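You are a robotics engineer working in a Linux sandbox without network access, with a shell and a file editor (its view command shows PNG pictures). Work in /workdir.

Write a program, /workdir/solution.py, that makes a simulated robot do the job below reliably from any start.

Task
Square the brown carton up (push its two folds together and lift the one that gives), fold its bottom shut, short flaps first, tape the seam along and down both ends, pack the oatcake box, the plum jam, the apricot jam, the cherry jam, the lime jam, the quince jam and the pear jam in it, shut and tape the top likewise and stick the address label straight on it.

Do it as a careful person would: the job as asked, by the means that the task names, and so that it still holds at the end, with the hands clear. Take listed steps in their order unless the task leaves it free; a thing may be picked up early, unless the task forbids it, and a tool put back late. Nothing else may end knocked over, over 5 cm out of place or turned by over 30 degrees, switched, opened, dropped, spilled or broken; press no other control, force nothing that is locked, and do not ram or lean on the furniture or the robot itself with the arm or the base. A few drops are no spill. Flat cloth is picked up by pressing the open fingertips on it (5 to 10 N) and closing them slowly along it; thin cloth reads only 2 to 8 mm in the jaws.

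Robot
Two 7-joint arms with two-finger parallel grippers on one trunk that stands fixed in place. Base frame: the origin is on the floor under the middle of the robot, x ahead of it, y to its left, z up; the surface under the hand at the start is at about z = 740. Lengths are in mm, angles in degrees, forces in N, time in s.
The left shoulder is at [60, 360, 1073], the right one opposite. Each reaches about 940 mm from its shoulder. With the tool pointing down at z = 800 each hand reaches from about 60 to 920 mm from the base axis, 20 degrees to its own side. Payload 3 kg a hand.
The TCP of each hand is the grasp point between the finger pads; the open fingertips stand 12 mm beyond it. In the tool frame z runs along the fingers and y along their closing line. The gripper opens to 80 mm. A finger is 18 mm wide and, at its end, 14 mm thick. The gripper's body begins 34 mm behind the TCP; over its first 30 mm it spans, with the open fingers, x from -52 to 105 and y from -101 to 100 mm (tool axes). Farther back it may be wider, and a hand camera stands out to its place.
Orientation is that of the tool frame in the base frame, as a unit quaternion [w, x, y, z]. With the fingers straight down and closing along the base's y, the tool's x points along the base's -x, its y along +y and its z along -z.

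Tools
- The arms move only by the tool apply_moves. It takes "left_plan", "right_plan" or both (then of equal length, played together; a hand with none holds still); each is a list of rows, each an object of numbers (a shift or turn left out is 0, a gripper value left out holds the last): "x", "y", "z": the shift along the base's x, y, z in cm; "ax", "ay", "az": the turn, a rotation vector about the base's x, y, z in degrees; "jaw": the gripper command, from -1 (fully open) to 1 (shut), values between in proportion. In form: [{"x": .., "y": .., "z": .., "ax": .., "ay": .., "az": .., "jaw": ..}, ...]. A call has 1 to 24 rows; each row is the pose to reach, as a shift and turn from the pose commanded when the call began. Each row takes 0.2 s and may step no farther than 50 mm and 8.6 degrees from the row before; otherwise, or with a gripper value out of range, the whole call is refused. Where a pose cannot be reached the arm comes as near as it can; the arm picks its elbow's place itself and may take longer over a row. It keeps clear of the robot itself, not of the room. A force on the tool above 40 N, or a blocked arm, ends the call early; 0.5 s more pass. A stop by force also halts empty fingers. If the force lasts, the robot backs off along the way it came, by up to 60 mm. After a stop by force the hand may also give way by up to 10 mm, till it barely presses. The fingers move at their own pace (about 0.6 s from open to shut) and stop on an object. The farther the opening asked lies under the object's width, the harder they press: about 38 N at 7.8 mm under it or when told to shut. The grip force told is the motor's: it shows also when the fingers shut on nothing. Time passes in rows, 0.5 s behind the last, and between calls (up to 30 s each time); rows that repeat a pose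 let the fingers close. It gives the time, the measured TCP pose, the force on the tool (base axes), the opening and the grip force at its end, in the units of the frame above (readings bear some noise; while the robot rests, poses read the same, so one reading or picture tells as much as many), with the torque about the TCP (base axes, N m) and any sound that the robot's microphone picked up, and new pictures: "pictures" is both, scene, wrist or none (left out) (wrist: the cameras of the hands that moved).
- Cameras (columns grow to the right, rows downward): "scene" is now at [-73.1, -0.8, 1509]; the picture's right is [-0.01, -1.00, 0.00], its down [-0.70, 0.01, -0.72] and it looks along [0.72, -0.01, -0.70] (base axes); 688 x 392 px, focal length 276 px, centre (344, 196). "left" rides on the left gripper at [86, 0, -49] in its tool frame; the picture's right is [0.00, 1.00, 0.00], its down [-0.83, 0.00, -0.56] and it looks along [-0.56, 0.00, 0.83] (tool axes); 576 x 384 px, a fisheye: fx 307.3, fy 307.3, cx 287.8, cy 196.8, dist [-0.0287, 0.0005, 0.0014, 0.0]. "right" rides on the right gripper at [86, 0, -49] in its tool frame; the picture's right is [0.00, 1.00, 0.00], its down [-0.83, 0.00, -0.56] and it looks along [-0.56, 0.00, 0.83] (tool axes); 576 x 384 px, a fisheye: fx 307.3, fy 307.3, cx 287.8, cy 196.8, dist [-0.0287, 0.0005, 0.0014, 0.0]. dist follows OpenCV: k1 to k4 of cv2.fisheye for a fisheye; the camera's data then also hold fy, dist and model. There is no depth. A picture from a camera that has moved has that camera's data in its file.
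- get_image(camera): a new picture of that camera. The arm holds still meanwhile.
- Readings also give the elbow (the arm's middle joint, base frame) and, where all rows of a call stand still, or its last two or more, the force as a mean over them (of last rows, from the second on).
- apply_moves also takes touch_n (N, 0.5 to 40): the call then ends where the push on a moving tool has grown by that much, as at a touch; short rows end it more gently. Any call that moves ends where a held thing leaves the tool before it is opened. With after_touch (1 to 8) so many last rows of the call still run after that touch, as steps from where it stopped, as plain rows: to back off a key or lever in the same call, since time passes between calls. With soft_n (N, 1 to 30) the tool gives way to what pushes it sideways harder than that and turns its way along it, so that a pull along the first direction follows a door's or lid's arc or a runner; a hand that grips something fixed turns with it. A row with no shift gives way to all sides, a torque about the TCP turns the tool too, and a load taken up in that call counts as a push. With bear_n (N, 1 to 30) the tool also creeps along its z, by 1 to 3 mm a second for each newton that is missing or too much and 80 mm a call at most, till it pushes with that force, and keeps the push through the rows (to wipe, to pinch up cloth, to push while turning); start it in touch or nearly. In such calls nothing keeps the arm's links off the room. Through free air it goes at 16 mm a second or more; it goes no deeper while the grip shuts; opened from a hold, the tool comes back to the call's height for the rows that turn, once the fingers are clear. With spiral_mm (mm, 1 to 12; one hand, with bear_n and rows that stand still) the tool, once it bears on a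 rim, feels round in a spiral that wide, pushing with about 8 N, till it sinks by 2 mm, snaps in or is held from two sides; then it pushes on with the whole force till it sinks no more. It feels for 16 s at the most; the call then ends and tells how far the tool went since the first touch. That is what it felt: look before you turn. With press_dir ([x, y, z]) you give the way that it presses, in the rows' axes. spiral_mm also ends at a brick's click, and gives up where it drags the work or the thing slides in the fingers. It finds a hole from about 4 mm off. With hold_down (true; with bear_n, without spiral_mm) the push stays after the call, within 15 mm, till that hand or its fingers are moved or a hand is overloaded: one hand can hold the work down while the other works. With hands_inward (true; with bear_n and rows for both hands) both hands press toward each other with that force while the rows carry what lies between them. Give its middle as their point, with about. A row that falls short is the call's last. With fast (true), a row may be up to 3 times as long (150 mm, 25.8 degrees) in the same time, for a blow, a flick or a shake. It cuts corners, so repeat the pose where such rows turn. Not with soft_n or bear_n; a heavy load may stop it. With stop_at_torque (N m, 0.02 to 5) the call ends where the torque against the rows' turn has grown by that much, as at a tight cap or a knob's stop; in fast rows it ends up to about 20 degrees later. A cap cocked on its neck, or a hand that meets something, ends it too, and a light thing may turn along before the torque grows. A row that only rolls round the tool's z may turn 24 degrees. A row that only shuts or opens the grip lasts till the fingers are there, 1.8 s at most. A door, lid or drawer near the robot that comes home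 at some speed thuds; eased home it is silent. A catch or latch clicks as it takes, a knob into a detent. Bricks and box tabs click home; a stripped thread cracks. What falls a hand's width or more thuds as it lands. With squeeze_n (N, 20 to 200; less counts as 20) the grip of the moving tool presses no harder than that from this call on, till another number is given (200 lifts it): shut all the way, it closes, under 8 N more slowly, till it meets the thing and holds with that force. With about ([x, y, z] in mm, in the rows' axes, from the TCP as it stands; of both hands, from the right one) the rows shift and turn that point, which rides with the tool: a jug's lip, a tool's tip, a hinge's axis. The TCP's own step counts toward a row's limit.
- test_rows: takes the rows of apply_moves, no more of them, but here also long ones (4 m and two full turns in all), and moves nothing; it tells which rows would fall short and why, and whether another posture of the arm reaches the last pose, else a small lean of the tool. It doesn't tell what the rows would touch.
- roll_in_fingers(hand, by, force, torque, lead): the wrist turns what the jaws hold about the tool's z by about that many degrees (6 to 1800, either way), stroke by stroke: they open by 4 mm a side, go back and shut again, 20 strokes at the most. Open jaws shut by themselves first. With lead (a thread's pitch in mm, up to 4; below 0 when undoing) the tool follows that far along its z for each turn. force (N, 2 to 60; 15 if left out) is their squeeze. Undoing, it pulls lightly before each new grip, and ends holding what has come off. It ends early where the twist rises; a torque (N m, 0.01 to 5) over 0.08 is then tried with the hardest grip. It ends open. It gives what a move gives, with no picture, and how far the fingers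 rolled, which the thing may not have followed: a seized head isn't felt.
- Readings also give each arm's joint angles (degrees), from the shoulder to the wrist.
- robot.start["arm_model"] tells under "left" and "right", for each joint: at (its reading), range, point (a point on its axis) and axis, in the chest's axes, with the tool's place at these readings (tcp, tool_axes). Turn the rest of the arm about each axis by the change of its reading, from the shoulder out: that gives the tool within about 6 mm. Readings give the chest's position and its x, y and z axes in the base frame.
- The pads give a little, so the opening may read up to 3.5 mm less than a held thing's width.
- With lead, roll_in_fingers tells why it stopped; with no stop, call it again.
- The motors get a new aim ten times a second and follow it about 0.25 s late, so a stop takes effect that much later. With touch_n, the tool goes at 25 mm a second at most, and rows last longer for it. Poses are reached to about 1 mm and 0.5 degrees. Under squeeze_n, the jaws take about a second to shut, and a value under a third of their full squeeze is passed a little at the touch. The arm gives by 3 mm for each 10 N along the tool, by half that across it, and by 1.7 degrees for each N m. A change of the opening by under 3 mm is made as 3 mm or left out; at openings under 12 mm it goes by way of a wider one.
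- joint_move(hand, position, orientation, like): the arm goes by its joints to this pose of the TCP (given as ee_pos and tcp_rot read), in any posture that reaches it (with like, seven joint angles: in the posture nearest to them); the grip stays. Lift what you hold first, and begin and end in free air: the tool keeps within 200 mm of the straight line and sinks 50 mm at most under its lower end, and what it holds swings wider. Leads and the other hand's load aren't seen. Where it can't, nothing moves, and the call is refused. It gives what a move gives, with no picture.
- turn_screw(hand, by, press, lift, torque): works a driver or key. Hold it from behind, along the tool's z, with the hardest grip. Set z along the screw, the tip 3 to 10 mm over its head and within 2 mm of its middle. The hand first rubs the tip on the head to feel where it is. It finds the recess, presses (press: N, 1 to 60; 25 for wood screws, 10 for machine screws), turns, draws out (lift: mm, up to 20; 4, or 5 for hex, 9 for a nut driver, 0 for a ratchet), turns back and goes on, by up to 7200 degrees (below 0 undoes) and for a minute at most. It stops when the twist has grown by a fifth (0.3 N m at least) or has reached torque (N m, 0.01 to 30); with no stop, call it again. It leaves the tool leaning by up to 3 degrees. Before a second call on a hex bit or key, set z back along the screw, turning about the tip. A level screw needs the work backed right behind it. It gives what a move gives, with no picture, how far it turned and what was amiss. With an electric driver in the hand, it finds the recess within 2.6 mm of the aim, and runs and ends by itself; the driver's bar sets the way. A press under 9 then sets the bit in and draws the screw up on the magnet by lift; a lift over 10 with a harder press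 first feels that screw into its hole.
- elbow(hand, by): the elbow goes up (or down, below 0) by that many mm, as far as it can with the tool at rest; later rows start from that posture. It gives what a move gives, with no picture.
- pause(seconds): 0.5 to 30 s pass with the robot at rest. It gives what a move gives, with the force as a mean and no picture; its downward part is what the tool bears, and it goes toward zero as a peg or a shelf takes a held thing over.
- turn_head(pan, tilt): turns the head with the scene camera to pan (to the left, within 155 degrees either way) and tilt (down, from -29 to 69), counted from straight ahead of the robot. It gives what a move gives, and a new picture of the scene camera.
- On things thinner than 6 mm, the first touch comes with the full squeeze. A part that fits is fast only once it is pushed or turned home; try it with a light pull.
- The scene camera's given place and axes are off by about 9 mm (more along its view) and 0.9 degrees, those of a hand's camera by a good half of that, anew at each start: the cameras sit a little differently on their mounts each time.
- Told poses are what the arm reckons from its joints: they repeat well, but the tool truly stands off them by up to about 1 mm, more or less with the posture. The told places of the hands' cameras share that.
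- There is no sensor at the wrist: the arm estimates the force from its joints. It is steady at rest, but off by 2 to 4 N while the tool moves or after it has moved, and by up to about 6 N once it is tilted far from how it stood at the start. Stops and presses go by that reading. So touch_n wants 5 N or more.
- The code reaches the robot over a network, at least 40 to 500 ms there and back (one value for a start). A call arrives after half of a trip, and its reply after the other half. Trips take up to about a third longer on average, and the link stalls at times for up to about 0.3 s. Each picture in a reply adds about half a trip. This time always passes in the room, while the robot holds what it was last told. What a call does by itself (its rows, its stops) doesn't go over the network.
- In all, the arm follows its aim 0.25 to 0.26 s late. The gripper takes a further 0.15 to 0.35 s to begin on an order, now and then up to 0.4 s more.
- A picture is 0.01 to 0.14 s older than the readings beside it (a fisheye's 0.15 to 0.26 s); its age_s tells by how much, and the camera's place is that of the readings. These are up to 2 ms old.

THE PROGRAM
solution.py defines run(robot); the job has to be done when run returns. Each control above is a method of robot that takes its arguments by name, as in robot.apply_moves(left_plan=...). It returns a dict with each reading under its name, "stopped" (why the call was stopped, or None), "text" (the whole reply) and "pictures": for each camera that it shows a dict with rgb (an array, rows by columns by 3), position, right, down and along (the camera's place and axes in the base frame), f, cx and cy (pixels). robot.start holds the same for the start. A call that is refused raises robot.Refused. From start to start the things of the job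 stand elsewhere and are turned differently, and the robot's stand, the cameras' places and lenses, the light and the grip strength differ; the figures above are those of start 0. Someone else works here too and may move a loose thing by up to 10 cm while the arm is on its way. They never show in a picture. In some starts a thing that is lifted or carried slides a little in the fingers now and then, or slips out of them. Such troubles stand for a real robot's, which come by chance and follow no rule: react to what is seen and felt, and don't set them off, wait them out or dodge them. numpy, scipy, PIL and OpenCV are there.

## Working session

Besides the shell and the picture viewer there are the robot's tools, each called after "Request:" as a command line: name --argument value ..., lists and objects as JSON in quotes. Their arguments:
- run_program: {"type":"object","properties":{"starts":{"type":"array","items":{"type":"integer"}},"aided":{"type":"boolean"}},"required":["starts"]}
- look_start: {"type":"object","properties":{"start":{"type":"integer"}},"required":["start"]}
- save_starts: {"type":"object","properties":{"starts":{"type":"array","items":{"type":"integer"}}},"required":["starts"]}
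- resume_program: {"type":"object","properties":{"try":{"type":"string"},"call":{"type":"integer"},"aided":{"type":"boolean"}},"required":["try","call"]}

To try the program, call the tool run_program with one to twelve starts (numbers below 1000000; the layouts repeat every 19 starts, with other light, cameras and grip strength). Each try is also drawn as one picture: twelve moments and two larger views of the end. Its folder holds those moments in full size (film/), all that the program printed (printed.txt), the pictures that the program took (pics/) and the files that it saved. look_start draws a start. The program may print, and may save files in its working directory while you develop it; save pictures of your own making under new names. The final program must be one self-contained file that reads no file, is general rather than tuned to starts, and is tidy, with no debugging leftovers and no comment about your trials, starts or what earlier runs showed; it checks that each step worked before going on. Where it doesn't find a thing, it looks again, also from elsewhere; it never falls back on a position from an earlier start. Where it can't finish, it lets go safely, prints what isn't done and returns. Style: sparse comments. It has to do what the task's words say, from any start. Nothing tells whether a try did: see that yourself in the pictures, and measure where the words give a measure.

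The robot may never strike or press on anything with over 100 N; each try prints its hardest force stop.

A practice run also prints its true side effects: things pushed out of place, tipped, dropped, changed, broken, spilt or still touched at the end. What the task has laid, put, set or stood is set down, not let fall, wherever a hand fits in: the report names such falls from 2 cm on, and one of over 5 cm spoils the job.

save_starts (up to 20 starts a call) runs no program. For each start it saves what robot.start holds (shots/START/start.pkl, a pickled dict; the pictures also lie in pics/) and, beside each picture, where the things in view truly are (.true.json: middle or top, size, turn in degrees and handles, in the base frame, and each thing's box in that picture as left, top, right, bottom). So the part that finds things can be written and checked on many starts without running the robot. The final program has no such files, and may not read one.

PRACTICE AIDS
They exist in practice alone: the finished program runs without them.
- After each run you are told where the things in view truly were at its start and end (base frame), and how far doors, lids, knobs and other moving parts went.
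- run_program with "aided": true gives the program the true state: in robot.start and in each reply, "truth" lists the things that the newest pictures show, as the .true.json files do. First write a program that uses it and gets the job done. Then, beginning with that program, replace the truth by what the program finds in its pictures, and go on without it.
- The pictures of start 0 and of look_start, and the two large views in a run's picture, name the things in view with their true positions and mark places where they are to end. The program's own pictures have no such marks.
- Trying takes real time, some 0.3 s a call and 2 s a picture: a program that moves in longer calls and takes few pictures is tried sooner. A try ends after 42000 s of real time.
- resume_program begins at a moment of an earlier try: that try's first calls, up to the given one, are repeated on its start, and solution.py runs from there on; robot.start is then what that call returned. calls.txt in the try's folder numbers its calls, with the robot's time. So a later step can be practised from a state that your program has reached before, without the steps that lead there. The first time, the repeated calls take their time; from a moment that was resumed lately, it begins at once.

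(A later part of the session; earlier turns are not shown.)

Request:
run_program --starts '[12,16,9,20,22,26,30,34,27,32]' --aided true

```text
start 12: the program ran to its end; ended at 144 s after 72 calls; force stops 0; side effects: none; picture: runs/082_start12/film.png
truly, at the start (base frame, mm): oatcake box middle [806.0, 414.0, 770.0], turned 142.0 degrees; brown carton inside top [675.0, 70.0, 828.0], turned -90.0 degrees; plum jam middle [901.0, 144.0, 772.0], turned -10.0 degrees; apricot jam middle [560.0, 375.0, 772.0], turned -144.0 degrees; cherry jam middle [750.0, 246.0, 772.0], turned -175.0 degrees; lime jam middle [560.0, -296.0, 772.0], turned 59.0 degrees; quince jam middle [558.0, -387.0, 772.0], turned 37.0 degrees; pear jam middle [690.0, -287.0, 772.0], turned -75.0 degrees; address label middle [845.0, 295.0, 815.0], turned -90.0 degrees; brown carton back bottom flap middle [626.0, -100.0, 752.0], turned to 0.0 degrees (shut 90.0, open 0.0); brown carton left bottom flap middle [630.0, 105.0, 749.0], turned to 0.0 degrees (shut 90.0, open 0.0); brown carton front bottom flap middle [626.0, 70.0, 742.0], turned to 0.0 degrees (shut 90.0, open 0.0); brown carton back wall middle [720.0, -100.0, 752.0], turned to 178.0 degrees (shut 90.0, open 0.0); brown carton left wall middle [720.0, 105.0, 749.0], turned to 2.0 degrees (shut 90.0, open 0.0)
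truly, at the end (base frame, mm): brown carton middle [720.0, 70.0, 742.0], turned -90.0 degrees; oatcake box middle [806.0, 414.0, 770.0], turned 142.0 degrees; brown carton inside top [675.0, 70.0, 828.0], turned -90.0 degrees; plum jam middle [957.0, 116.0, 772.0], turned -11.0 degrees; apricot jam middle [560.0, 375.0, 772.0], turned -144.0 degrees; cherry jam middle [650.0, 442.0, 772.0], turned -176.0 degrees; lime jam middle [686.0, -505.0, 772.0], turned 59.0 degrees; quince jam middle [558.0, -387.0, 772.0], turned 37.0 degrees; pear jam middle [553.0, -503.0, 772.0], turned -76.0 degrees; address label middle [845.0, 295.0, 815.0], turned -90.0 degrees; label feeder middle [871.0, 295.0, 777.0], turned -90.0 degrees; blue tape gun middle [834.0, -371.0, 769.0], turned 10.0 degrees; brown carton left bottom flap middle [630.0, 105.0, 749.0], turned to 0.0 degrees (shut 90.0, open 0.0); brown carton left wall middle [720.0, 105.0, 749.0], turned to 2.0 degrees (shut 90.0, open 0.0); brown carton left top flap middle [810.0, 105.0, 749.0], turned to 0.0 degrees (shut 90.0, open 0.0); brown carton front bottom flap middle [626.0, 70.0, 742.0], turned to 0.0 degrees (shut 90.0, open 0.0)
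truly, parts that move: brown carton back bottom flap turns from 90 (shut) to 0 (open) degrees: 0 at the start, 0 to 0 on the way, 0 at the end; brown carton left bottom flap turns from 90 (shut) to 0 (open) degrees: 0 at the start, 0 to 0 on the way, 0 at the end; brown carton front bottom flap turns from 90 (shut) to 0 (open) degrees: 0 at the start, 0 to 0 on the way, 0 at the end; brown carton back wall turns from 90 (shut) to 0 (open) degrees: 178 at the start, 178 to 178 on the way, 178 at the end; brown carton left wall turns from 90 (shut) to 0 (open) degrees: 2 at the start, 2 to 2 on the way, 2 at the end; brown carton left top flap turns from 90 (shut) to 0 (open) degrees: 0 at the start, 0 to 0 on the way, 0 at the end; brown carton right bottom flap turns from 90 (shut) to 0 (open) degrees: -0 at the start, -0 to -0 on the way, -0 at the end; brown carton right wall turns from 90 (shut) to 0 (open) degrees: 2 at the start, 2 to 2 on the way, 2 at the end
FAIL 1 making room 70 <lambda>:1745>make_room:1417>require:30 Trouble('the plum jam is out of reach')

start 16: the program ran to its end; ended at 1236 s after 531 calls; force stops 0; side effects: none; picture: runs/082_start16/film.png
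truly, at the start (base frame, mm): brown carton middle [720.0, 70.0, 742.0], turned -90.0 degrees; oatcake box middle [676.0, 333.0, 770.0], turned -54.0 degrees; brown carton inside top [675.0, 70.0, 828.0], turned -90.0 degrees; plum jam middle [680.0, 443.0, 772.0], turned 55.0 degrees; apricot jam middle [567.0, 257.0, 772.0], turned 54.0 degrees; cherry jam middle [910.0, 162.0, 772.0], turned 176.0 degrees; lime jam middle [558.0, -276.0, 772.0], turned -160.0 degrees; quince jam middle [556.0, -380.0, 772.0], turned -180.0 degrees; pear jam middle [618.0, -466.0, 772.0], turned 156.0 degrees; address label middle [845.0, 295.0, 815.0], turned -90.0 degrees; brown carton back bottom flap middle [626.0, -100.0, 752.0], turned to 0.0 degrees (shut 90.0, open 0.0); brown carton back wall middle [720.0, -100.0, 752.0], turned to 178.0 degrees (shut 90.0, open 0.0); brown carton left bottom flap middle [630.0, 105.0, 749.0], turned to 0.0 degrees (shut 90.0, open 0.0); brown carton front bottom flap middle [626.0, 70.0, 742.0], turned to 0.0 degrees (shut 90.0, open 0.0); brown carton left wall middle [720.0, 105.0, 749.0], turned to 2.0 degrees (shut 90.0, open 0.0); brown carton back top flap middle [814.0, -100.0, 752.0], turned to 0.0 degrees (shut 90.0, open 0.0)
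truly, at the end (base frame, mm): brown carton middle [704.0, -42.0, 792.0], turned -100.0 degrees; address label middle [663.0, -33.0, 845.0], turned 170.0 degrees; brown carton right top flap middle [605.0, -104.0, 839.0], turned to 89.9 degrees (shut 90.0, open 0.0); brown carton right wall middle [597.0, -147.0, 792.0], turned to 89.9 degrees (shut 90.0, open 0.0); brown carton left top flap middle [633.0, 51.0, 839.0], turned to 89.9 degrees (shut 90.0, open 0.0); brown carton left wall middle [640.0, 93.0, 792.0], turned to 89.9 degrees (shut 90.0, open 0.0); brown carton back top flap middle [576.0, -19.0, 843.0], turned to 90.2 degrees (shut 90.0, open 0.0); brown carton front top flap middle [662.0, -34.0, 843.0], turned to 90.2 degrees (shut 90.0, open 0.0); brown carton back wall middle [533.0, -12.0, 792.0], turned to 90.1 degrees (shut 90.0, open 0.0); blue tape gun middle [834.0, -372.0, 769.0], turned 11.0 degrees; label feeder middle [871.0, 295.0, 777.0], turned -90.0 degrees
truly, parts that move: brown carton back bottom flap turns from 90 (shut) to 0 (open) degrees: 0 at the start, 0 to 90.3 on the way, 90 at the end; brown carton back wall turns from 90 (shut) to 0 (open) degrees: 178 at the start, 45 to 178 on the way, 90.1 at the end; brown carton left bottom flap turns from 90 (shut) to 0 (open) degrees: 0 at the start, 0 to 101.7 on the way, 89.7 at the end; brown carton front bottom flap turns from 90 (shut) to 0 (open) degrees: 0 at the start, 0 to 90.3 on the way, 90 at the end; brown carton left wall turns from 90 (shut) to 0 (open) degrees: 2 at the start, 2 to 135 on the way, 89.9 at the end; brown carton back top flap turns from 90 (shut) to 0 (open) degrees: 0 at the start, -40.7 to 90.3 on the way, 90.2 at the end; brown carton left top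 flap turns from 90 (shut) to 0 (open) degrees: 0 at the start, -111 to 101.9 on the way, 89.9 at the end; brown carton right bottom flap turns from 90 (shut) to 0 (open) degrees: -0 at the start, -0 to 101.1 on the way, 89.8 at the end
done 531 1495

start 9: the program ran to its end; ended at 1090 s after 502 calls; force stops 0; side effects: none; picture: runs/082_start9/film.png
truly, at the start (base frame, mm): oatcake box middle [659.0, 442.0, 770.0], turned 43.0 degrees; brown carton inside top [675.0, 70.0, 828.0], turned -90.0 degrees; plum jam middle [613.0, 284.0, 772.0], turned -103.0 degrees; apricot jam middle [559.0, 390.0, 772.0], turned -67.0 degrees; cherry jam middle [690.0, 257.0, 772.0], turned -75.0 degrees; lime jam middle [605.0, -287.0, 772.0], turned -82.0 degrees; quince jam middle [577.0, -427.0, 772.0], turned -133.0 degrees; pear jam middle [690.0, -287.0, 772.0], turned -75.0 degrees; address label middle [845.0, 295.0, 815.0], turned -90.0 degrees; brown carton back bottom flap middle [626.0, -100.0, 752.0], turned to 0.0 degrees (shut 90.0, open 0.0); brown carton back wall middle [720.0, -100.0, 752.0], turned to 178.0 degrees (shut 90.0, open 0.0); brown carton left bottom flap middle [630.0, 105.0, 749.0], turned to 0.0 degrees (shut 90.0, open 0.0); brown carton back top flap middle [814.0, -100.0, 752.0], turned to 0.0 degrees (shut 90.0, open 0.0); brown carton left wall middle [720.0, 105.0, 749.0], turned to 2.0 degrees (shut 90.0, open 0.0); brown carton front bottom flap middle [626.0, 70.0, 742.0], turned to 0.0 degrees (shut 90.0, open 0.0); label feeder middle [871.0, 295.0, 777.0], turned -90.0 degrees
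truly, at the end (base frame, mm): brown carton middle [708.0, -46.0, 792.0], turned -100.0 degrees; address label middle [669.0, -36.0, 845.0], turned 171.0 degrees; brown carton right top flap middle [609.0, -108.0, 839.0], turned to 89.8 degrees (shut 90.0, open 0.0); brown carton right wall middle [601.0, -150.0, 792.0], turned to 89.9 degrees (shut 90.0, open 0.0); brown carton left top flap middle [637.0, 47.0, 839.0], turned to 89.8 degrees (shut 90.0, open 0.0); brown carton left wall middle [645.0, 90.0, 792.0], turned to 89.9 degrees (shut 90.0, open 0.0); brown carton front top flap middle [666.0, -38.0, 843.0], turned to 90.1 degrees (shut 90.0, open 0.0); brown carton back top flap middle [580.0, -22.0, 843.0], turned to 90.1 degrees (shut 90.0, open 0.0); blue tape gun middle [832.0, -371.0, 769.0], turned 11.0 degrees; brown carton back wall middle [538.0, -15.0, 792.0], turned to 90.1 degrees (shut 90.0, open 0.0); label feeder middle [871.0, 295.0, 777.0], turned -90.0 degrees
truly, parts that move: brown carton back bottom flap turns from 90 (shut) to 0 (open) degrees: 0 at the start, 0 to 90.2 on the way, 90 at the end; brown carton back wall turns from 90 (shut) to 0 (open) degrees: 178 at the start, 45 to 178 on the way, 90.1 at the end; brown carton left bottom flap turns from 90 (shut) to 0 (open) degrees: 0 at the start, 0 to 101.7 on the way, 89.7 at the end; brown carton back top flap turns from 90 (shut) to 0 (open) degrees: 0 at the start, -39.2 to 90.2 on the way, 90.1 at the end; brown carton left wall turns from 90 (shut) to 0 (open) degrees: 2 at the start, 2 to 135 on the way, 89.9 at the end; brown carton front bottom flap turns from 90 (shut) to 0 (open) degrees: 0 at the start, 0 to 90.3 on the way, 90 at the end; brown carton left top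 flap turns from 90 (shut) to 0 (open) degrees: 0 at the start, -111.1 to 101.7 on the way, 89.8 at the end; brown carton right bottom flap turns from 90 (shut) to 0 (open) degrees: -0 at the start, -0 to 100.8 on the way, 89.7 at the end
done 502 1329

start 20: the program ran to its end; ended at 1181 s after 508 calls; force stops 0; side effects: none; picture: runs/082_start20/film.png
truly, at the start (base frame, mm): brown carton middle [706.0, 50.0, 742.0], turned -90.0 degrees; oatcake box middle [757.0, 382.0, 770.0], turned -108.0 degrees; brown carton inside top [661.0, 50.0, 828.0], turned -90.0 degrees; plum jam middle [760.0, 281.0, 772.0], turned -65.0 degrees; apricot jam middle [591.0, 350.0, 772.0], turned -82.0 degrees; cherry jam middle [689.0, 275.0, 772.0], turned 2.0 degrees; lime jam middle [620.0, -370.0, 772.0], turned -77.0 degrees; quince jam middle [569.0, -447.0, 772.0], turned 28.0 degrees; pear jam middle [690.0, -287.0, 772.0], turned -75.0 degrees; address label middle [845.0, 295.0, 815.0], turned -90.0 degrees; brown carton back bottom flap middle [611.0, -120.0, 752.0], turned to 0.0 degrees (shut 90.0, open 0.0); brown carton back wall middle [705.0, -120.0, 752.0], turned to 178.0 degrees (shut 90.0, open 0.0); brown carton left bottom flap middle [616.0, 85.0, 749.0], turned to 0.0 degrees (shut 90.0, open 0.0); brown carton back top flap middle [799.0, -120.0, 752.0], turned to 0.0 degrees (shut 90.0, open 0.0); brown carton left wall middle [706.0, 85.0, 749.0], turned to 2.0 degrees (shut 90.0, open 0.0); brown carton front bottom flap middle [612.0, 50.0, 742.0], turned to 0.0 degrees (shut 90.0, open 0.0)
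truly, at the end (base frame, mm): brown carton middle [708.0, -45.0, 792.0], turned -100.0 degrees; address label middle [669.0, -40.0, 845.0], turned 171.0 degrees; brown carton right top flap middle [609.0, -107.0, 839.0], turned to 89.9 degrees (shut 90.0, open 0.0); brown carton right wall middle [601.0, -150.0, 792.0], turned to 89.9 degrees (shut 90.0, open 0.0); brown carton left top flap middle [636.0, 48.0, 839.0], turned to 89.9 degrees (shut 90.0, open 0.0); brown carton left wall middle [644.0, 90.0, 792.0], turned to 89.9 degrees (shut 90.0, open 0.0); brown carton front top flap middle [666.0, -37.0, 843.0], turned to 90.2 degrees (shut 90.0, open 0.0); brown carton back top flap middle [580.0, -22.0, 843.0], turned to 90.2 degrees (shut 90.0, open 0.0); brown carton back wall middle [537.0, -15.0, 792.0], turned to 90.1 degrees (shut 90.0, open 0.0); blue tape gun middle [840.0, -371.0, 769.0], turned 17.0 degrees; label feeder middle [870.0, 295.0, 777.0], turned -90.0 degrees
truly, parts that move: brown carton back bottom flap turns from 90 (shut) to 0 (open) degrees: 0 at the start, 0 to 90.3 on the way, 90 at the end; brown carton back wall turns from 90 (shut) to 0 (open) degrees: 178 at the start, 45 to 178 on the way, 90.1 at the end; brown carton left bottom flap turns from 90 (shut) to 0 (open) degrees: 0 at the start, 0 to 101.6 on the way, 89.7 at the end; brown carton back top flap turns from 90 (shut) to 0 (open) degrees: 0 at the start, -39.4 to 90.3 on the way, 90.2 at the end; brown carton left wall turns from 90 (shut) to 0 (open) degrees: 2 at the start, 2 to 135 on the way, 89.9 at the end; brown carton front bottom flap turns from 90 (shut) to 0 (open) degrees: 0 at the start, 0 to 90.3 on the way, 90 at the end; brown carton right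 bottom flap turns from 90 (shut) to 0 (open) degrees: -0 at the start, -0 to 102 on the way, 89.8 at the end; brown carton left top flap turns from 90 (shut) to 0 (open) degrees: 0 at the start, -112.5 to 102 on the way, 89.9 at the end
done 508 1448

start 22: the program ran to its end; ended at 1189 s after 510 calls; force stops 0; side effects: none; picture: runs/082_start22/film.png
truly, at the start (base frame, mm): brown carton middle [689.0, 77.0, 742.0], turned -90.0 degrees; oatcake box middle [792.0, 326.0, 770.0], turned 31.0 degrees; brown carton inside top [644.0, 77.0, 828.0], turned -90.0 degrees; plum jam middle [791.0, 431.0, 772.0], turned -152.0 degrees; apricot jam middle [599.0, 344.0, 772.0], turned -104.0 degrees; cherry jam middle [680.0, 261.0, 772.0], turned 135.0 degrees; lime jam middle [598.0, -289.0, 772.0], turned -91.0 degrees; quince jam middle [630.0, -396.0, 772.0], turned -7.0 degrees; pear jam middle [684.0, -254.0, 772.0], turned -79.0 degrees; address label middle [940.0, 268.0, 815.0], turned -81.0 degrees; brown carton back bottom flap middle [595.0, -93.0, 752.0], turned to 0.0 degrees (shut 90.0, open 0.0); brown carton back wall middle [689.0, -93.0, 752.0], turned to 178.0 degrees (shut 90.0, open 0.0); brown carton back top flap middle [783.0, -92.0, 752.0], turned to 0.0 degrees (shut 90.0, open 0.0); brown carton left bottom flap middle [598.0, 112.0, 749.0], turned to 0.0 degrees (shut 90.0, open 0.0); brown carton front bottom flap middle [595.0, 77.0, 742.0], turned to 0.0 degrees (shut 90.0, open 0.0); brown carton left wall middle [688.0, 112.0, 749.0], turned to 2.0 degrees (shut 90.0, open 0.0)
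truly, at the end (base frame, mm): brown carton middle [709.0, -44.0, 792.0], turned -100.0 degrees; address label middle [670.0, -34.0, 845.0], turned 171.0 degrees; brown carton right top flap middle [609.0, -106.0, 839.0], turned to 89.8 degrees (shut 90.0, open 0.0); brown carton right wall middle [602.0, -149.0, 792.0], turned to 89.9 degrees (shut 90.0, open 0.0); brown carton left top flap middle [637.0, 49.0, 839.0], turned to 89.8 degrees (shut 90.0, open 0.0); brown carton left wall middle [645.0, 91.0, 792.0], turned to 89.9 degrees (shut 90.0, open 0.0); brown carton front top flap middle [666.0, -37.0, 843.0], turned to 90.0 degrees (shut 90.0, open 0.0); brown carton back top flap middle [580.0, -21.0, 843.0], turned to 90.0 degrees (shut 90.0, open 0.0); brown carton back wall middle [538.0, -13.0, 792.0], turned to 90.1 degrees (shut 90.0, open 0.0); blue tape gun middle [861.0, -357.0, 769.0], turned 0.0 degrees
truly, parts that move: brown carton back bottom flap turns from 90 (shut) to 0 (open) degrees: 0 at the start, 0 to 90.1 on the way, 90 at the end; brown carton back wall turns from 90 (shut) to 0 (open) degrees: 178 at the start, 45.2 to 178 on the way, 90.1 at the end; brown carton back top flap turns from 90 (shut) to 0 (open) degrees: 0 at the start, -39.5 to 90.1 on the way, 90 at the end; brown carton left bottom flap turns from 90 (shut) to 0 (open) degrees: 0 at the start, 0 to 102.1 on the way, 89.7 at the end; brown carton front bottom flap turns from 90 (shut) to 0 (open) degrees: 0 at the start, 0 to 90.3 on the way, 90 at the end; brown carton left wall turns from 90 (shut) to 0 (open) degrees: 2 at the start, 2 to 134.8 on the way, 89.9 at the end; brown carton left top flap turns from 90 (shut) to 0 (open) degrees: 0 at the start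, -112.2 to 101.8 on the way, 89.8 at the end; brown carton right bottom flap turns from 90 (shut) to 0 (open) degrees: -0 at the start, -0 to 101.3 on the way, 89.7 at the end
done 510 1447

start 26: the program ran to its end; ended at 1339 s after 525 calls; force stops 0; side effects: none; picture: runs/082_start26/film.png
truly, at the start (base frame, mm): brown carton middle [706.0, 61.0, 742.0], turned -92.0 degrees; oatcake box middle [751.0, 294.0, 770.0], turned 87.0 degrees; brown carton inside top [661.0, 62.0, 828.0], turned -92.0 degrees; plum jam middle [617.0, 341.0, 772.0], turned 11.0 degrees; apricot jam middle [612.0, 468.0, 772.0], turned 172.0 degrees; cherry jam middle [640.0, 241.0, 772.0], turned 33.0 degrees; lime jam middle [604.0, -287.0, 772.0], turned -53.0 degrees; quince jam middle [634.0, -403.0, 772.0], turned 3.0 degrees; pear jam middle [792.0, -257.0, 772.0], turned -75.0 degrees; address label middle [892.0, 294.0, 815.0], turned -61.0 degrees; brown carton back bottom flap middle [607.0, -106.0, 752.0], turned to 0.0 degrees (shut 90.0, open 0.0); brown carton back wall middle [701.0, -109.0, 752.0], turned to 178.0 degrees (shut 90.0, open 0.0); brown carton left bottom flap middle [617.0, 99.0, 749.0], turned to 0.0 degrees (shut 90.0, open 0.0); brown carton back top flap middle [794.0, -112.0, 752.0], turned to 0.0 degrees (shut 90.0, open 0.0); brown carton front bottom flap middle [612.0, 64.0, 742.0], turned to 0.0 degrees (shut 90.0, open 0.0); brown carton left wall middle [707.0, 96.0, 749.0], turned to 2.0 degrees (shut 90.0, open 0.0)
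truly, at the end (base frame, mm): brown carton middle [708.0, -44.0, 792.0], turned -100.0 degrees; address label middle [669.0, -28.0, 845.0], turned 170.0 degrees; brown carton right top flap middle [609.0, -107.0, 839.0], turned to 89.8 degrees (shut 90.0, open 0.0); brown carton right wall middle [601.0, -149.0, 792.0], turned to 89.9 degrees (shut 90.0, open 0.0); brown carton left top flap middle [636.0, 48.0, 839.0], turned to 89.8 degrees (shut 90.0, open 0.0); brown carton left wall middle [644.0, 91.0, 792.0], turned to 89.9 degrees (shut 90.0, open 0.0); brown carton back top flap middle [580.0, -21.0, 843.0], turned to 90.1 degrees (shut 90.0, open 0.0); brown carton front top flap middle [666.0, -37.0, 843.0], turned to 90.0 degrees (shut 90.0, open 0.0); brown carton back wall middle [537.0, -14.0, 792.0], turned to 90.1 degrees (shut 90.0, open 0.0); blue tape gun middle [864.0, -388.0, 769.0], turned -8.0 degrees; label feeder middle [914.0, 307.0, 777.0], turned -61.0 degrees
truly, parts that move: brown carton back bottom flap turns from 90 (shut) to 0 (open) degrees: 0 at the start, 0 to 90.3 on the way, 90 at the end; brown carton back wall turns from 90 (shut) to 0 (open) degrees: 178 at the start, 45.1 to 178 on the way, 90.1 at the end; brown carton left bottom flap turns from 90 (shut) to 0 (open) degrees: 0 at the start, 0 to 101.9 on the way, 89.7 at the end; brown carton back top flap turns from 90 (shut) to 0 (open) degrees: 0 at the start, -40.4 to 90.2 on the way, 90.1 at the end; brown carton front bottom flap turns from 90 (shut) to 0 (open) degrees: 0 at the start, 0 to 90.3 on the way, 90 at the end; brown carton left wall turns from 90 (shut) to 0 (open) degrees: 2 at the start, 2 to 134.9 on the way, 89.9 at the end; brown carton right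 bottom flap turns from 90 (shut) to 0 (open) degrees: -0 at the start, -0 to 101.3 on the way, 89.8 at the end; brown carton left top flap turns from 90 (shut) to 0 (open) degrees: 0 at the start, -112.3 to 101.9 on the way, 89.8 at the end
done 525 1621

start 30: the program ran to its end; ended at 124 s after 75 calls; force stops 0; side effects: none; picture: runs/082_start30/film.png
truly, at the start (base frame, mm): oatcake box middle [666.0, 417.0, 770.0], turned -14.0 degrees; brown carton inside top [665.0, 195.0, 828.0], turned -93.0 degrees; plum jam middle [776.0, 540.0, 772.0], turned 118.0 degrees; apricot jam middle [664.0, 530.0, 772.0], turned -15.0 degrees; cherry jam middle [787.0, 362.0, 772.0], turned 86.0 degrees; lime jam middle [650.0, -210.0, 772.0], turned -99.0 degrees; quince jam middle [644.0, -322.0, 772.0], turned -120.0 degrees; pear jam middle [732.0, -204.0, 772.0], turned -72.0 degrees; address label middle [931.0, 382.0, 815.0], turned -84.0 degrees; brown carton left bottom flap middle [622.0, 232.0, 749.0], turned to 0.0 degrees (shut 90.0, open 0.0); brown carton right bottom flap middle [609.0, -8.0, 745.0], turned to -0.0 degrees (shut 90.0, open 0.0); brown carton back bottom flap middle [607.0, 28.0, 752.0], turned to 0.0 degrees (shut 90.0, open 0.0); brown carton front bottom flap middle [616.0, 197.0, 742.0], turned to 0.0 degrees (shut 90.0, open 0.0); brown carton back wall middle [700.0, 23.0, 752.0], turned to 178.0 degrees (shut 90.0, open 0.0); brown carton left wall middle [711.0, 227.0, 749.0], turned to 2.0 degrees (shut 90.0, open 0.0); brown carton back top flap middle [794.0, 18.0, 752.0], turned to 0.0 degrees (shut 90.0, open 0.0)
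truly, at the end (base frame, mm): brown carton middle [709.0, 192.0, 742.0], turned -93.0 degrees; oatcake box middle [759.0, 457.0, 770.0], turned 0.0 degrees; brown carton inside top [665.0, 195.0, 828.0], turned -93.0 degrees; plum jam middle [776.0, 540.0, 772.0], turned 118.0 degrees; apricot jam middle [664.0, 530.0, 772.0], turned -15.0 degrees; cherry jam middle [615.0, 469.0, 772.0], turned 87.0 degrees; lime jam middle [615.0, -395.0, 772.0], turned -69.0 degrees; quince jam middle [748.0, -371.0, 772.0], turned -120.0 degrees; pear jam middle [732.0, -204.0, 772.0], turned -72.0 degrees; address label middle [931.0, 382.0, 815.0], turned -84.0 degrees; blue tape gun middle [946.0, -294.0, 769.0], turned 22.0 degrees; brown carton left bottom flap middle [622.0, 232.0, 749.0], turned to 0.0 degrees (shut 90.0, open 0.0); brown carton left wall middle [711.0, 227.0, 749.0], turned to 2.0 degrees (shut 90.0, open 0.0); brown carton front bottom flap middle [616.0, 197.0, 742.0], turned to 0.0 degrees (shut 90.0, open 0.0); brown carton left top flap middle [801.0, 223.0, 749.0], turned to 0.0 degrees (shut 90.0, open 0.0); brown carton front top flap middle [803.0, 187.0, 742.0], turned to 0.0 degrees (shut 90.0, open 0.0)
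truly, parts that move: brown carton left bottom flap turns from 90 (shut) to 0 (open) degrees: 0 at the start, 0 to 0 on the way, 0 at the end; brown carton right bottom flap turns from 90 (shut) to 0 (open) degrees: -0 at the start, -0 to -0 on the way, -0 at the end; brown carton back bottom flap turns from 90 (shut) to 0 (open) degrees: 0 at the start, 0 to 0 on the way, 0 at the end; brown carton front bottom flap turns from 90 (shut) to 0 (open) degrees: 0 at the start, 0 to 0 on the way, 0 at the end; brown carton back wall turns from 90 (shut) to 0 (open) degrees: 178 at the start, 178 to 178 on the way, 178 at the end; brown carton left wall turns from 90 (shut) to 0 (open) degrees: 2 at the start, 2 to 2 on the way, 2 at the end; brown carton back top flap turns from 90 (shut) to 0 (open) degrees: 0 at the start, 0 to 0 on the way, 0 at the end; brown carton left top flap turns from 90 (shut) to 0 (open) degrees: 0 at the start, 0 to 0 on the way, 0 at the end
FAIL 1 making room 73 <lambda>:1745>make_room:1417>require:30 Trouble('the pear jam is out of reach')

start 34: the program ran to its end; ended at 378 s after 184 calls; force stops 3, the hardest at 46 N; side effects: none; picture: runs/082_start34/film.png
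truly, at the start (base frame, mm): brown carton middle [695.0, 106.0, 742.0], turned -78.0 degrees; oatcake box middle [783.0, 423.0, 770.0], turned 158.0 degrees; brown carton inside top [652.0, 97.0, 828.0], turned -78.0 degrees; plum jam middle [661.0, 293.0, 772.0], turned 42.0 degrees; apricot jam middle [663.0, 401.0, 772.0], turned 167.0 degrees; cherry jam middle [781.0, 303.0, 772.0], turned -119.0 degrees; lime jam middle [650.0, -226.0, 772.0], turned 106.0 degrees; quince jam middle [674.0, -336.0, 772.0], turned 67.0 degrees; pear jam middle [736.0, -227.0, 772.0], turned -77.0 degrees; address label middle [941.0, 284.0, 815.0], turned -77.0 degrees; brown carton back bottom flap middle [638.0, -79.0, 752.0], turned to 0.0 degrees (shut 90.0, open 0.0); brown carton back wall middle [730.0, -60.0, 752.0], turned to 178.0 degrees (shut 90.0, open 0.0); brown carton back top flap middle [822.0, -41.0, 752.0], turned to 0.0 degrees (shut 90.0, open 0.0); brown carton front bottom flap middle [603.0, 87.0, 742.0], turned to 0.0 degrees (shut 90.0, open 0.0); brown carton left bottom flap middle [600.0, 122.0, 749.0], turned to 0.0 degrees (shut 90.0, open 0.0); brown carton left wall middle [688.0, 140.0, 749.0], turned to 2.0 degrees (shut 90.0, open 0.0)
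truly, at the end (base frame, mm): brown carton middle [625.0, 2.0, 876.0], turned -156.0 degrees; oatcake box middle [783.0, 423.0, 770.0], turned 158.0 degrees; brown carton inside top [661.0, -77.0, 921.0], turned -156.0 degrees; plum jam middle [687.0, 516.0, 772.0], turned 43.0 degrees; apricot jam middle [663.0, 401.0, 772.0], turned 167.0 degrees; cherry jam middle [734.0, 323.0, 772.0], turned -119.0 degrees; lime jam middle [638.0, -456.0, 772.0], turned 75.0 degrees; quince jam middle [782.0, -457.0, 772.0], turned 66.0 degrees; pear jam middle [709.0, -481.0, 772.0], turned -78.0 degrees; address label middle [941.0, 284.0, 815.0], turned -77.0 degrees; brown carton back bottom flap middle [690.0, -142.0, 967.0], turned to 21.8 degrees (shut 90.0, open 0.0); brown carton left bottom flap middle [732.0, -45.0, 928.0], turned to 83.3 degrees (shut 90.0, open 0.0); brown carton front bottom flap middle [631.0, -13.0, 967.0], turned to 21.6 degrees (shut 90.0, open 0.0); brown carton right bottom flap middle [589.0, -110.0, 928.0], turned to 83.4 degrees (shut 90.0, open 0.0); brown carton back wall middle [696.0, -156.0, 876.0], turned to 90.1 degrees (shut 90.0, open 0.0); brown carton left wall middle [772.0, -27.0, 876.0], turned to 89.9 degrees (shut 90.0, open 0.0)
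truly, parts that move: brown carton back bottom flap turns from 90 (shut) to 0 (open) degrees: 0 at the start, 0 to 30 on the way, 21.8 at the end; brown carton back wall turns from 90 (shut) to 0 (open) degrees: 178 at the start, 45 to 178 on the way, 90.1 at the end; brown carton back top flap turns from 90 (shut) to 0 (open) degrees: 0 at the start, 0 to 0 on the way, 0 at the end; brown carton front bottom flap turns from 90 (shut) to 0 (open) degrees: 0 at the start, 0 to 29.7 on the way, 21.6 at the end; brown carton left bottom flap turns from 90 (shut) to 0 (open) degrees: 0 at the start, 0 to 101.4 on the way, 83.3 at the end; brown carton left wall turns from 90 (shut) to 0 (open) degrees: 2 at the start, 2 to 135 on the way, 89.9 at the end; brown carton left top flap turns from 90 (shut) to 0 (open) degrees: 0 at the start, 0 to 0 on the way, -0 at the end; brown carton front top flap turns from 90 (shut) to 0 (open) degrees: 0 at the start, 0 to 0 on the way, 0 at the end
FAIL 4 shutting the bottom 182 <lambda>:1748>shut:1579>inspect:1231>travel:741>require:30 Trouble('no safe way for the arm')

start 27: the program ran to its end; ended at 1340 s after 550 calls; force stops 0; side effects: none; picture: runs/082_start27/film.png
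truly, at the start (base frame, mm): oatcake box middle [715.0, 450.0, 770.0], turned -6.0 degrees; brown carton inside top [675.0, 170.0, 828.0], turned -90.0 degrees; plum jam middle [703.0, 516.0, 772.0], turned -88.0 degrees; apricot jam middle [584.0, 451.0, 772.0], turned 2.0 degrees; cherry jam middle [720.0, 356.0, 772.0], turned -169.0 degrees; lime jam middle [598.0, -366.0, 772.0], turned -56.0 degrees; quince jam middle [588.0, -277.0, 772.0], turned -42.0 degrees; pear jam middle [690.0, -187.0, 772.0], turned -75.0 degrees; address label middle [845.0, 395.0, 815.0], turned -90.0 degrees; brown carton back bottom flap middle [626.0, 0.0, 752.0], turned to 0.0 degrees (shut 90.0, open 0.0); brown carton right bottom flap middle [630.0, -35.0, 745.0], turned to -0.0 degrees (shut 90.0, open 0.0); brown carton left bottom flap middle [630.0, 205.0, 749.0], turned to 0.0 degrees (shut 90.0, open 0.0); brown carton front bottom flap middle [626.0, 170.0, 742.0], turned to 0.0 degrees (shut 90.0, open 0.0); brown carton back wall middle [720.0, 0.0, 752.0], turned to 178.0 degrees (shut 90.0, open 0.0); brown carton left wall middle [720.0, 205.0, 749.0], turned to 2.0 degrees (shut 90.0, open 0.0); brown carton back top flap middle [814.0, 0.0, 752.0], turned to 0.0 degrees (shut 90.0, open 0.0)
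truly, at the end (base frame, mm): brown carton middle [707.0, -43.0, 792.0], turned -100.0 degrees; address label middle [667.0, -32.0, 845.0], turned 171.0 degrees; brown carton right top flap middle [608.0, -105.0, 839.0], turned to 89.9 degrees (shut 90.0, open 0.0); brown carton right wall middle [600.0, -148.0, 792.0], turned to 89.9 degrees (shut 90.0, open 0.0); brown carton back top flap middle [579.0, -20.0, 843.0], turned to 90.2 degrees (shut 90.0, open 0.0); brown carton front top flap middle [665.0, -36.0, 843.0], turned to 90.2 degrees (shut 90.0, open 0.0); brown carton back wall middle [536.0, -12.0, 792.0], turned to 90.1 degrees (shut 90.0, open 0.0); brown carton left top flap middle [636.0, 49.0, 839.0], turned to 89.9 degrees (shut 90.0, open 0.0); brown carton left wall middle [644.0, 92.0, 792.0], turned to 89.9 degrees (shut 90.0, open 0.0); blue tape gun middle [837.0, -271.0, 769.0], turned 10.0 degrees; label feeder middle [871.0, 395.0, 777.0], turned -90.0 degrees
truly, parts that move: brown carton back bottom flap turns from 90 (shut) to 0 (open) degrees: 0 at the start, 0 to 90.2 on the way, 90 at the end; brown carton right bottom flap turns from 90 (shut) to 0 (open) degrees: -0 at the start, -0 to 100.8 on the way, 89.7 at the end; brown carton left bottom flap turns from 90 (shut) to 0 (open) degrees: 0 at the start, 0 to 101.1 on the way, 89.7 at the end; brown carton front bottom flap turns from 90 (shut) to 0 (open) degrees: 0 at the start, 0 to 90.2 on the way, 90 at the end; brown carton back wall turns from 90 (shut) to 0 (open) degrees: 178 at the start, 45.1 to 178 on the way, 90.1 at the end; brown carton left wall turns from 90 (shut) to 0 (open) degrees: 2 at the start, 2 to 134.9 on the way, 89.9 at the end; brown carton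 back top flap turns from 90 (shut) to 0 (open) degrees: 0 at the start, -39.4 to 90.3 on the way, 90.2 at the end; brown carton left top flap turns from 90 (shut) to 0 (open) degrees: 0 at the start, -112.8 to 101.6 on the way, 89.9 at the end
done 545 1626

start 32: the program ran to its end; ended at 1254 s after 518 calls; force stops 0; side effects: none; picture: runs/082_start32/film.png
truly, at the start (base frame, mm): brown carton middle [665.0, 173.0, 742.0], turned -67.0 degrees; oatcake box middle [619.0, 498.0, 770.0], turned 0.0 degrees; brown carton inside top [624.0, 156.0, 828.0], turned -67.0 degrees; plum jam middle [716.0, 402.0, 772.0], turned -44.0 degrees; apricot jam middle [744.0, 553.0, 772.0], turned -98.0 degrees; cherry jam middle [951.0, 234.0, 772.0], turned -174.0 degrees; lime jam middle [592.0, -159.0, 772.0], turned 46.0 degrees; quince jam middle [584.0, -283.0, 772.0], turned 22.0 degrees; pear jam middle [756.0, -166.0, 772.0], turned -54.0 degrees; address label middle [877.0, 376.0, 815.0], turned -98.0 degrees; brown carton back bottom flap middle [644.0, -20.0, 752.0], turned to 0.0 degrees (shut 90.0, open 0.0); brown carton left wall middle [651.0, 206.0, 749.0], turned to 2.0 degrees (shut 90.0, open 0.0); brown carton left bottom flap middle [568.0, 171.0, 749.0], turned to 0.0 degrees (shut 90.0, open 0.0); brown carton back wall middle [730.0, 17.0, 752.0], turned to 178.0 degrees (shut 90.0, open 0.0); brown carton left top flap middle [734.0, 241.0, 749.0], turned to 0.0 degrees (shut 90.0, open 0.0); brown carton front bottom flap middle [578.0, 137.0, 742.0], turned to 0.0 degrees (shut 90.0, open 0.0)
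truly, at the end (base frame, mm): brown carton middle [710.0, -45.0, 792.0], turned -100.0 degrees; address label middle [671.0, -34.0, 845.0], turned 171.0 degrees; brown carton right top flap middle [610.0, -107.0, 839.0], turned to 89.9 degrees (shut 90.0, open 0.0); brown carton right wall middle [602.0, -150.0, 792.0], turned to 89.9 degrees (shut 90.0, open 0.0); brown carton back top flap middle [581.0, -22.0, 843.0], turned to 90.2 degrees (shut 90.0, open 0.0); brown carton front top flap middle [667.0, -37.0, 843.0], turned to 90.1 degrees (shut 90.0, open 0.0); brown carton back wall middle [539.0, -15.0, 792.0], turned to 90.1 degrees (shut 90.0, open 0.0); brown carton left top flap middle [638.0, 48.0, 839.0], turned to 89.9 degrees (shut 90.0, open 0.0); blue tape gun middle [833.0, -279.0, 769.0], turned 13.0 degrees; brown carton left wall middle [645.0, 90.0, 792.0], turned to 89.9 degrees (shut 90.0, open 0.0); label feeder middle [902.0, 372.0, 777.0], turned -99.0 degrees
truly, parts that move: brown carton back bottom flap turns from 90 (shut) to 0 (open) degrees: 0 at the start, 0 to 90.3 on the way, 90 at the end; brown carton left wall turns from 90 (shut) to 0 (open) degrees: 2 at the start, 2 to 135 on the way, 89.9 at the end; brown carton left bottom flap turns from 90 (shut) to 0 (open) degrees: 0 at the start, 0 to 101.8 on the way, 89.7 at the end; brown carton back wall turns from 90 (shut) to 0 (open) degrees: 178 at the start, 45 to 178 on the way, 90.1 at the end; brown carton left top flap turns from 90 (shut) to 0 (open) degrees: 0 at the start, -112.1 to 101.6 on the way, 89.9 at the end; brown carton front bottom flap turns from 90 (shut) to 0 (open) degrees: 0 at the start, 0 to 90.3 on the way, 90 at the end; brown carton front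 top flap turns from 90 (shut) to 0 (open) degrees: 0 at the start, -42.2 to 90.1 on the way, 90.1 at the end; brown carton right bottom flap turns from 90 (shut) to 0 (open) degrees: -0 at the start, -0 to 101 on the way, 89.8 at the end
done 518 1517
```

```bash
cd /workdir; ls; wc -l src/*.py; cat /tmp/fake.out | tail -60
```

```text
__pycache__
dev
pics
runs
shots
solution.py
src
src_075
start0
v
   89 src/dbg.py
  296 src/p1_core.py
  298 src/p2_view.py
  172 src/p3_pilot.py
  218 src/p4_moves.py
  117 src/p5_carton.py
  682 src/p6_job.py
    4 src/x_card.py
   13 src/x_survey.py
 1889 total
0: t=1059 calls=385 jm=8 moved=6 
1: t=1024 calls=376 jm=4 moved=6 near oatcake box 3 left make_room:315>stand_aside:306>pick:179
2: t=1068 calls=393 jm=7 moved=7 
3: t=1031 calls=379 jm=5 moved=6 
4: t=1067 calls=388 jm=9 moved=6 
5: t=15 calls=5 jm=1 moved=0 FAIL looking round survey:17>travel:46 no safe way for the arm
      left plan 33 from [ 367.2  512.1 1040. ] q [-42.3 -34.2  12.  155.   16.   62.6  60.6] entry [ 367.2  512.1 1040. ] room 303 n=44 best 56 [-32.6 -33.6   2.6 155.3  10.3  61.4  65.4] ((56, 'slack3'), 0, 0) of 2 miss 0
      right plan -1426 from [ 520. -290. 1060.] q [ 20.6 -13.6 -11.4 135.1  -3.1  58.3  11.1] entry [ 683.8  206.6 1040. ] room 78 n=0
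6: t=1027 calls=377 jm=5 moved=6 
7: t=1091 calls=401 jm=5 moved=8 
8: t=1153 calls=418 jm=19 moved=7 CHOOSE oatcake box room-11 stretch664 left plan 28 from [ 656.9  222.4 1033.8] q [ -5.5  13.6  16.  107.5  11.9  59.9 -96.1] entry [715. 450. 842.] room 26 n=61 best 95 [ -36.4   42.1   32.2  100.   -29.5   46.6 -176.2] ((95, 'wall'), 2, 0) of 4 miss 0
    CHOOSE oatcake box room-11 stretch664 left plan 28 from [ 656.9  222.4 1033.8] q [ -5.5  13.6  16.  107.5  11.9  59.9 -96.1] entry [715. 450. 842.] room 26 n=113 best 142 [ -3.4  36.6  -4.9 101.3   4.3  42.3 -16.5] ((142, 'apricot jam4'), 2, 0) of 4 miss 0
9: t=1061 calls=384 jm=8 moved=6 
10: t=1067 calls=388 jm=7 moved=6 
11: t=1167 calls=434 jm=11 moved=9 links -0 wall right pack:573>stow:587>put:195>travel:143
12: t=1057 calls=385 jm=8 moved=6 
13: t=1097 calls=402 jm=10 moved=7 
14: t=1035 calls=382 jm=8 moved=6 
15: t=1107 calls=404 jm=11 moved=7 
16: t=1043 calls=379 jm=4 moved=6 
17: t=1038 calls=380 jm=6 moved=6 
18: t=1088 calls=399 jm=11 moved=7 
```

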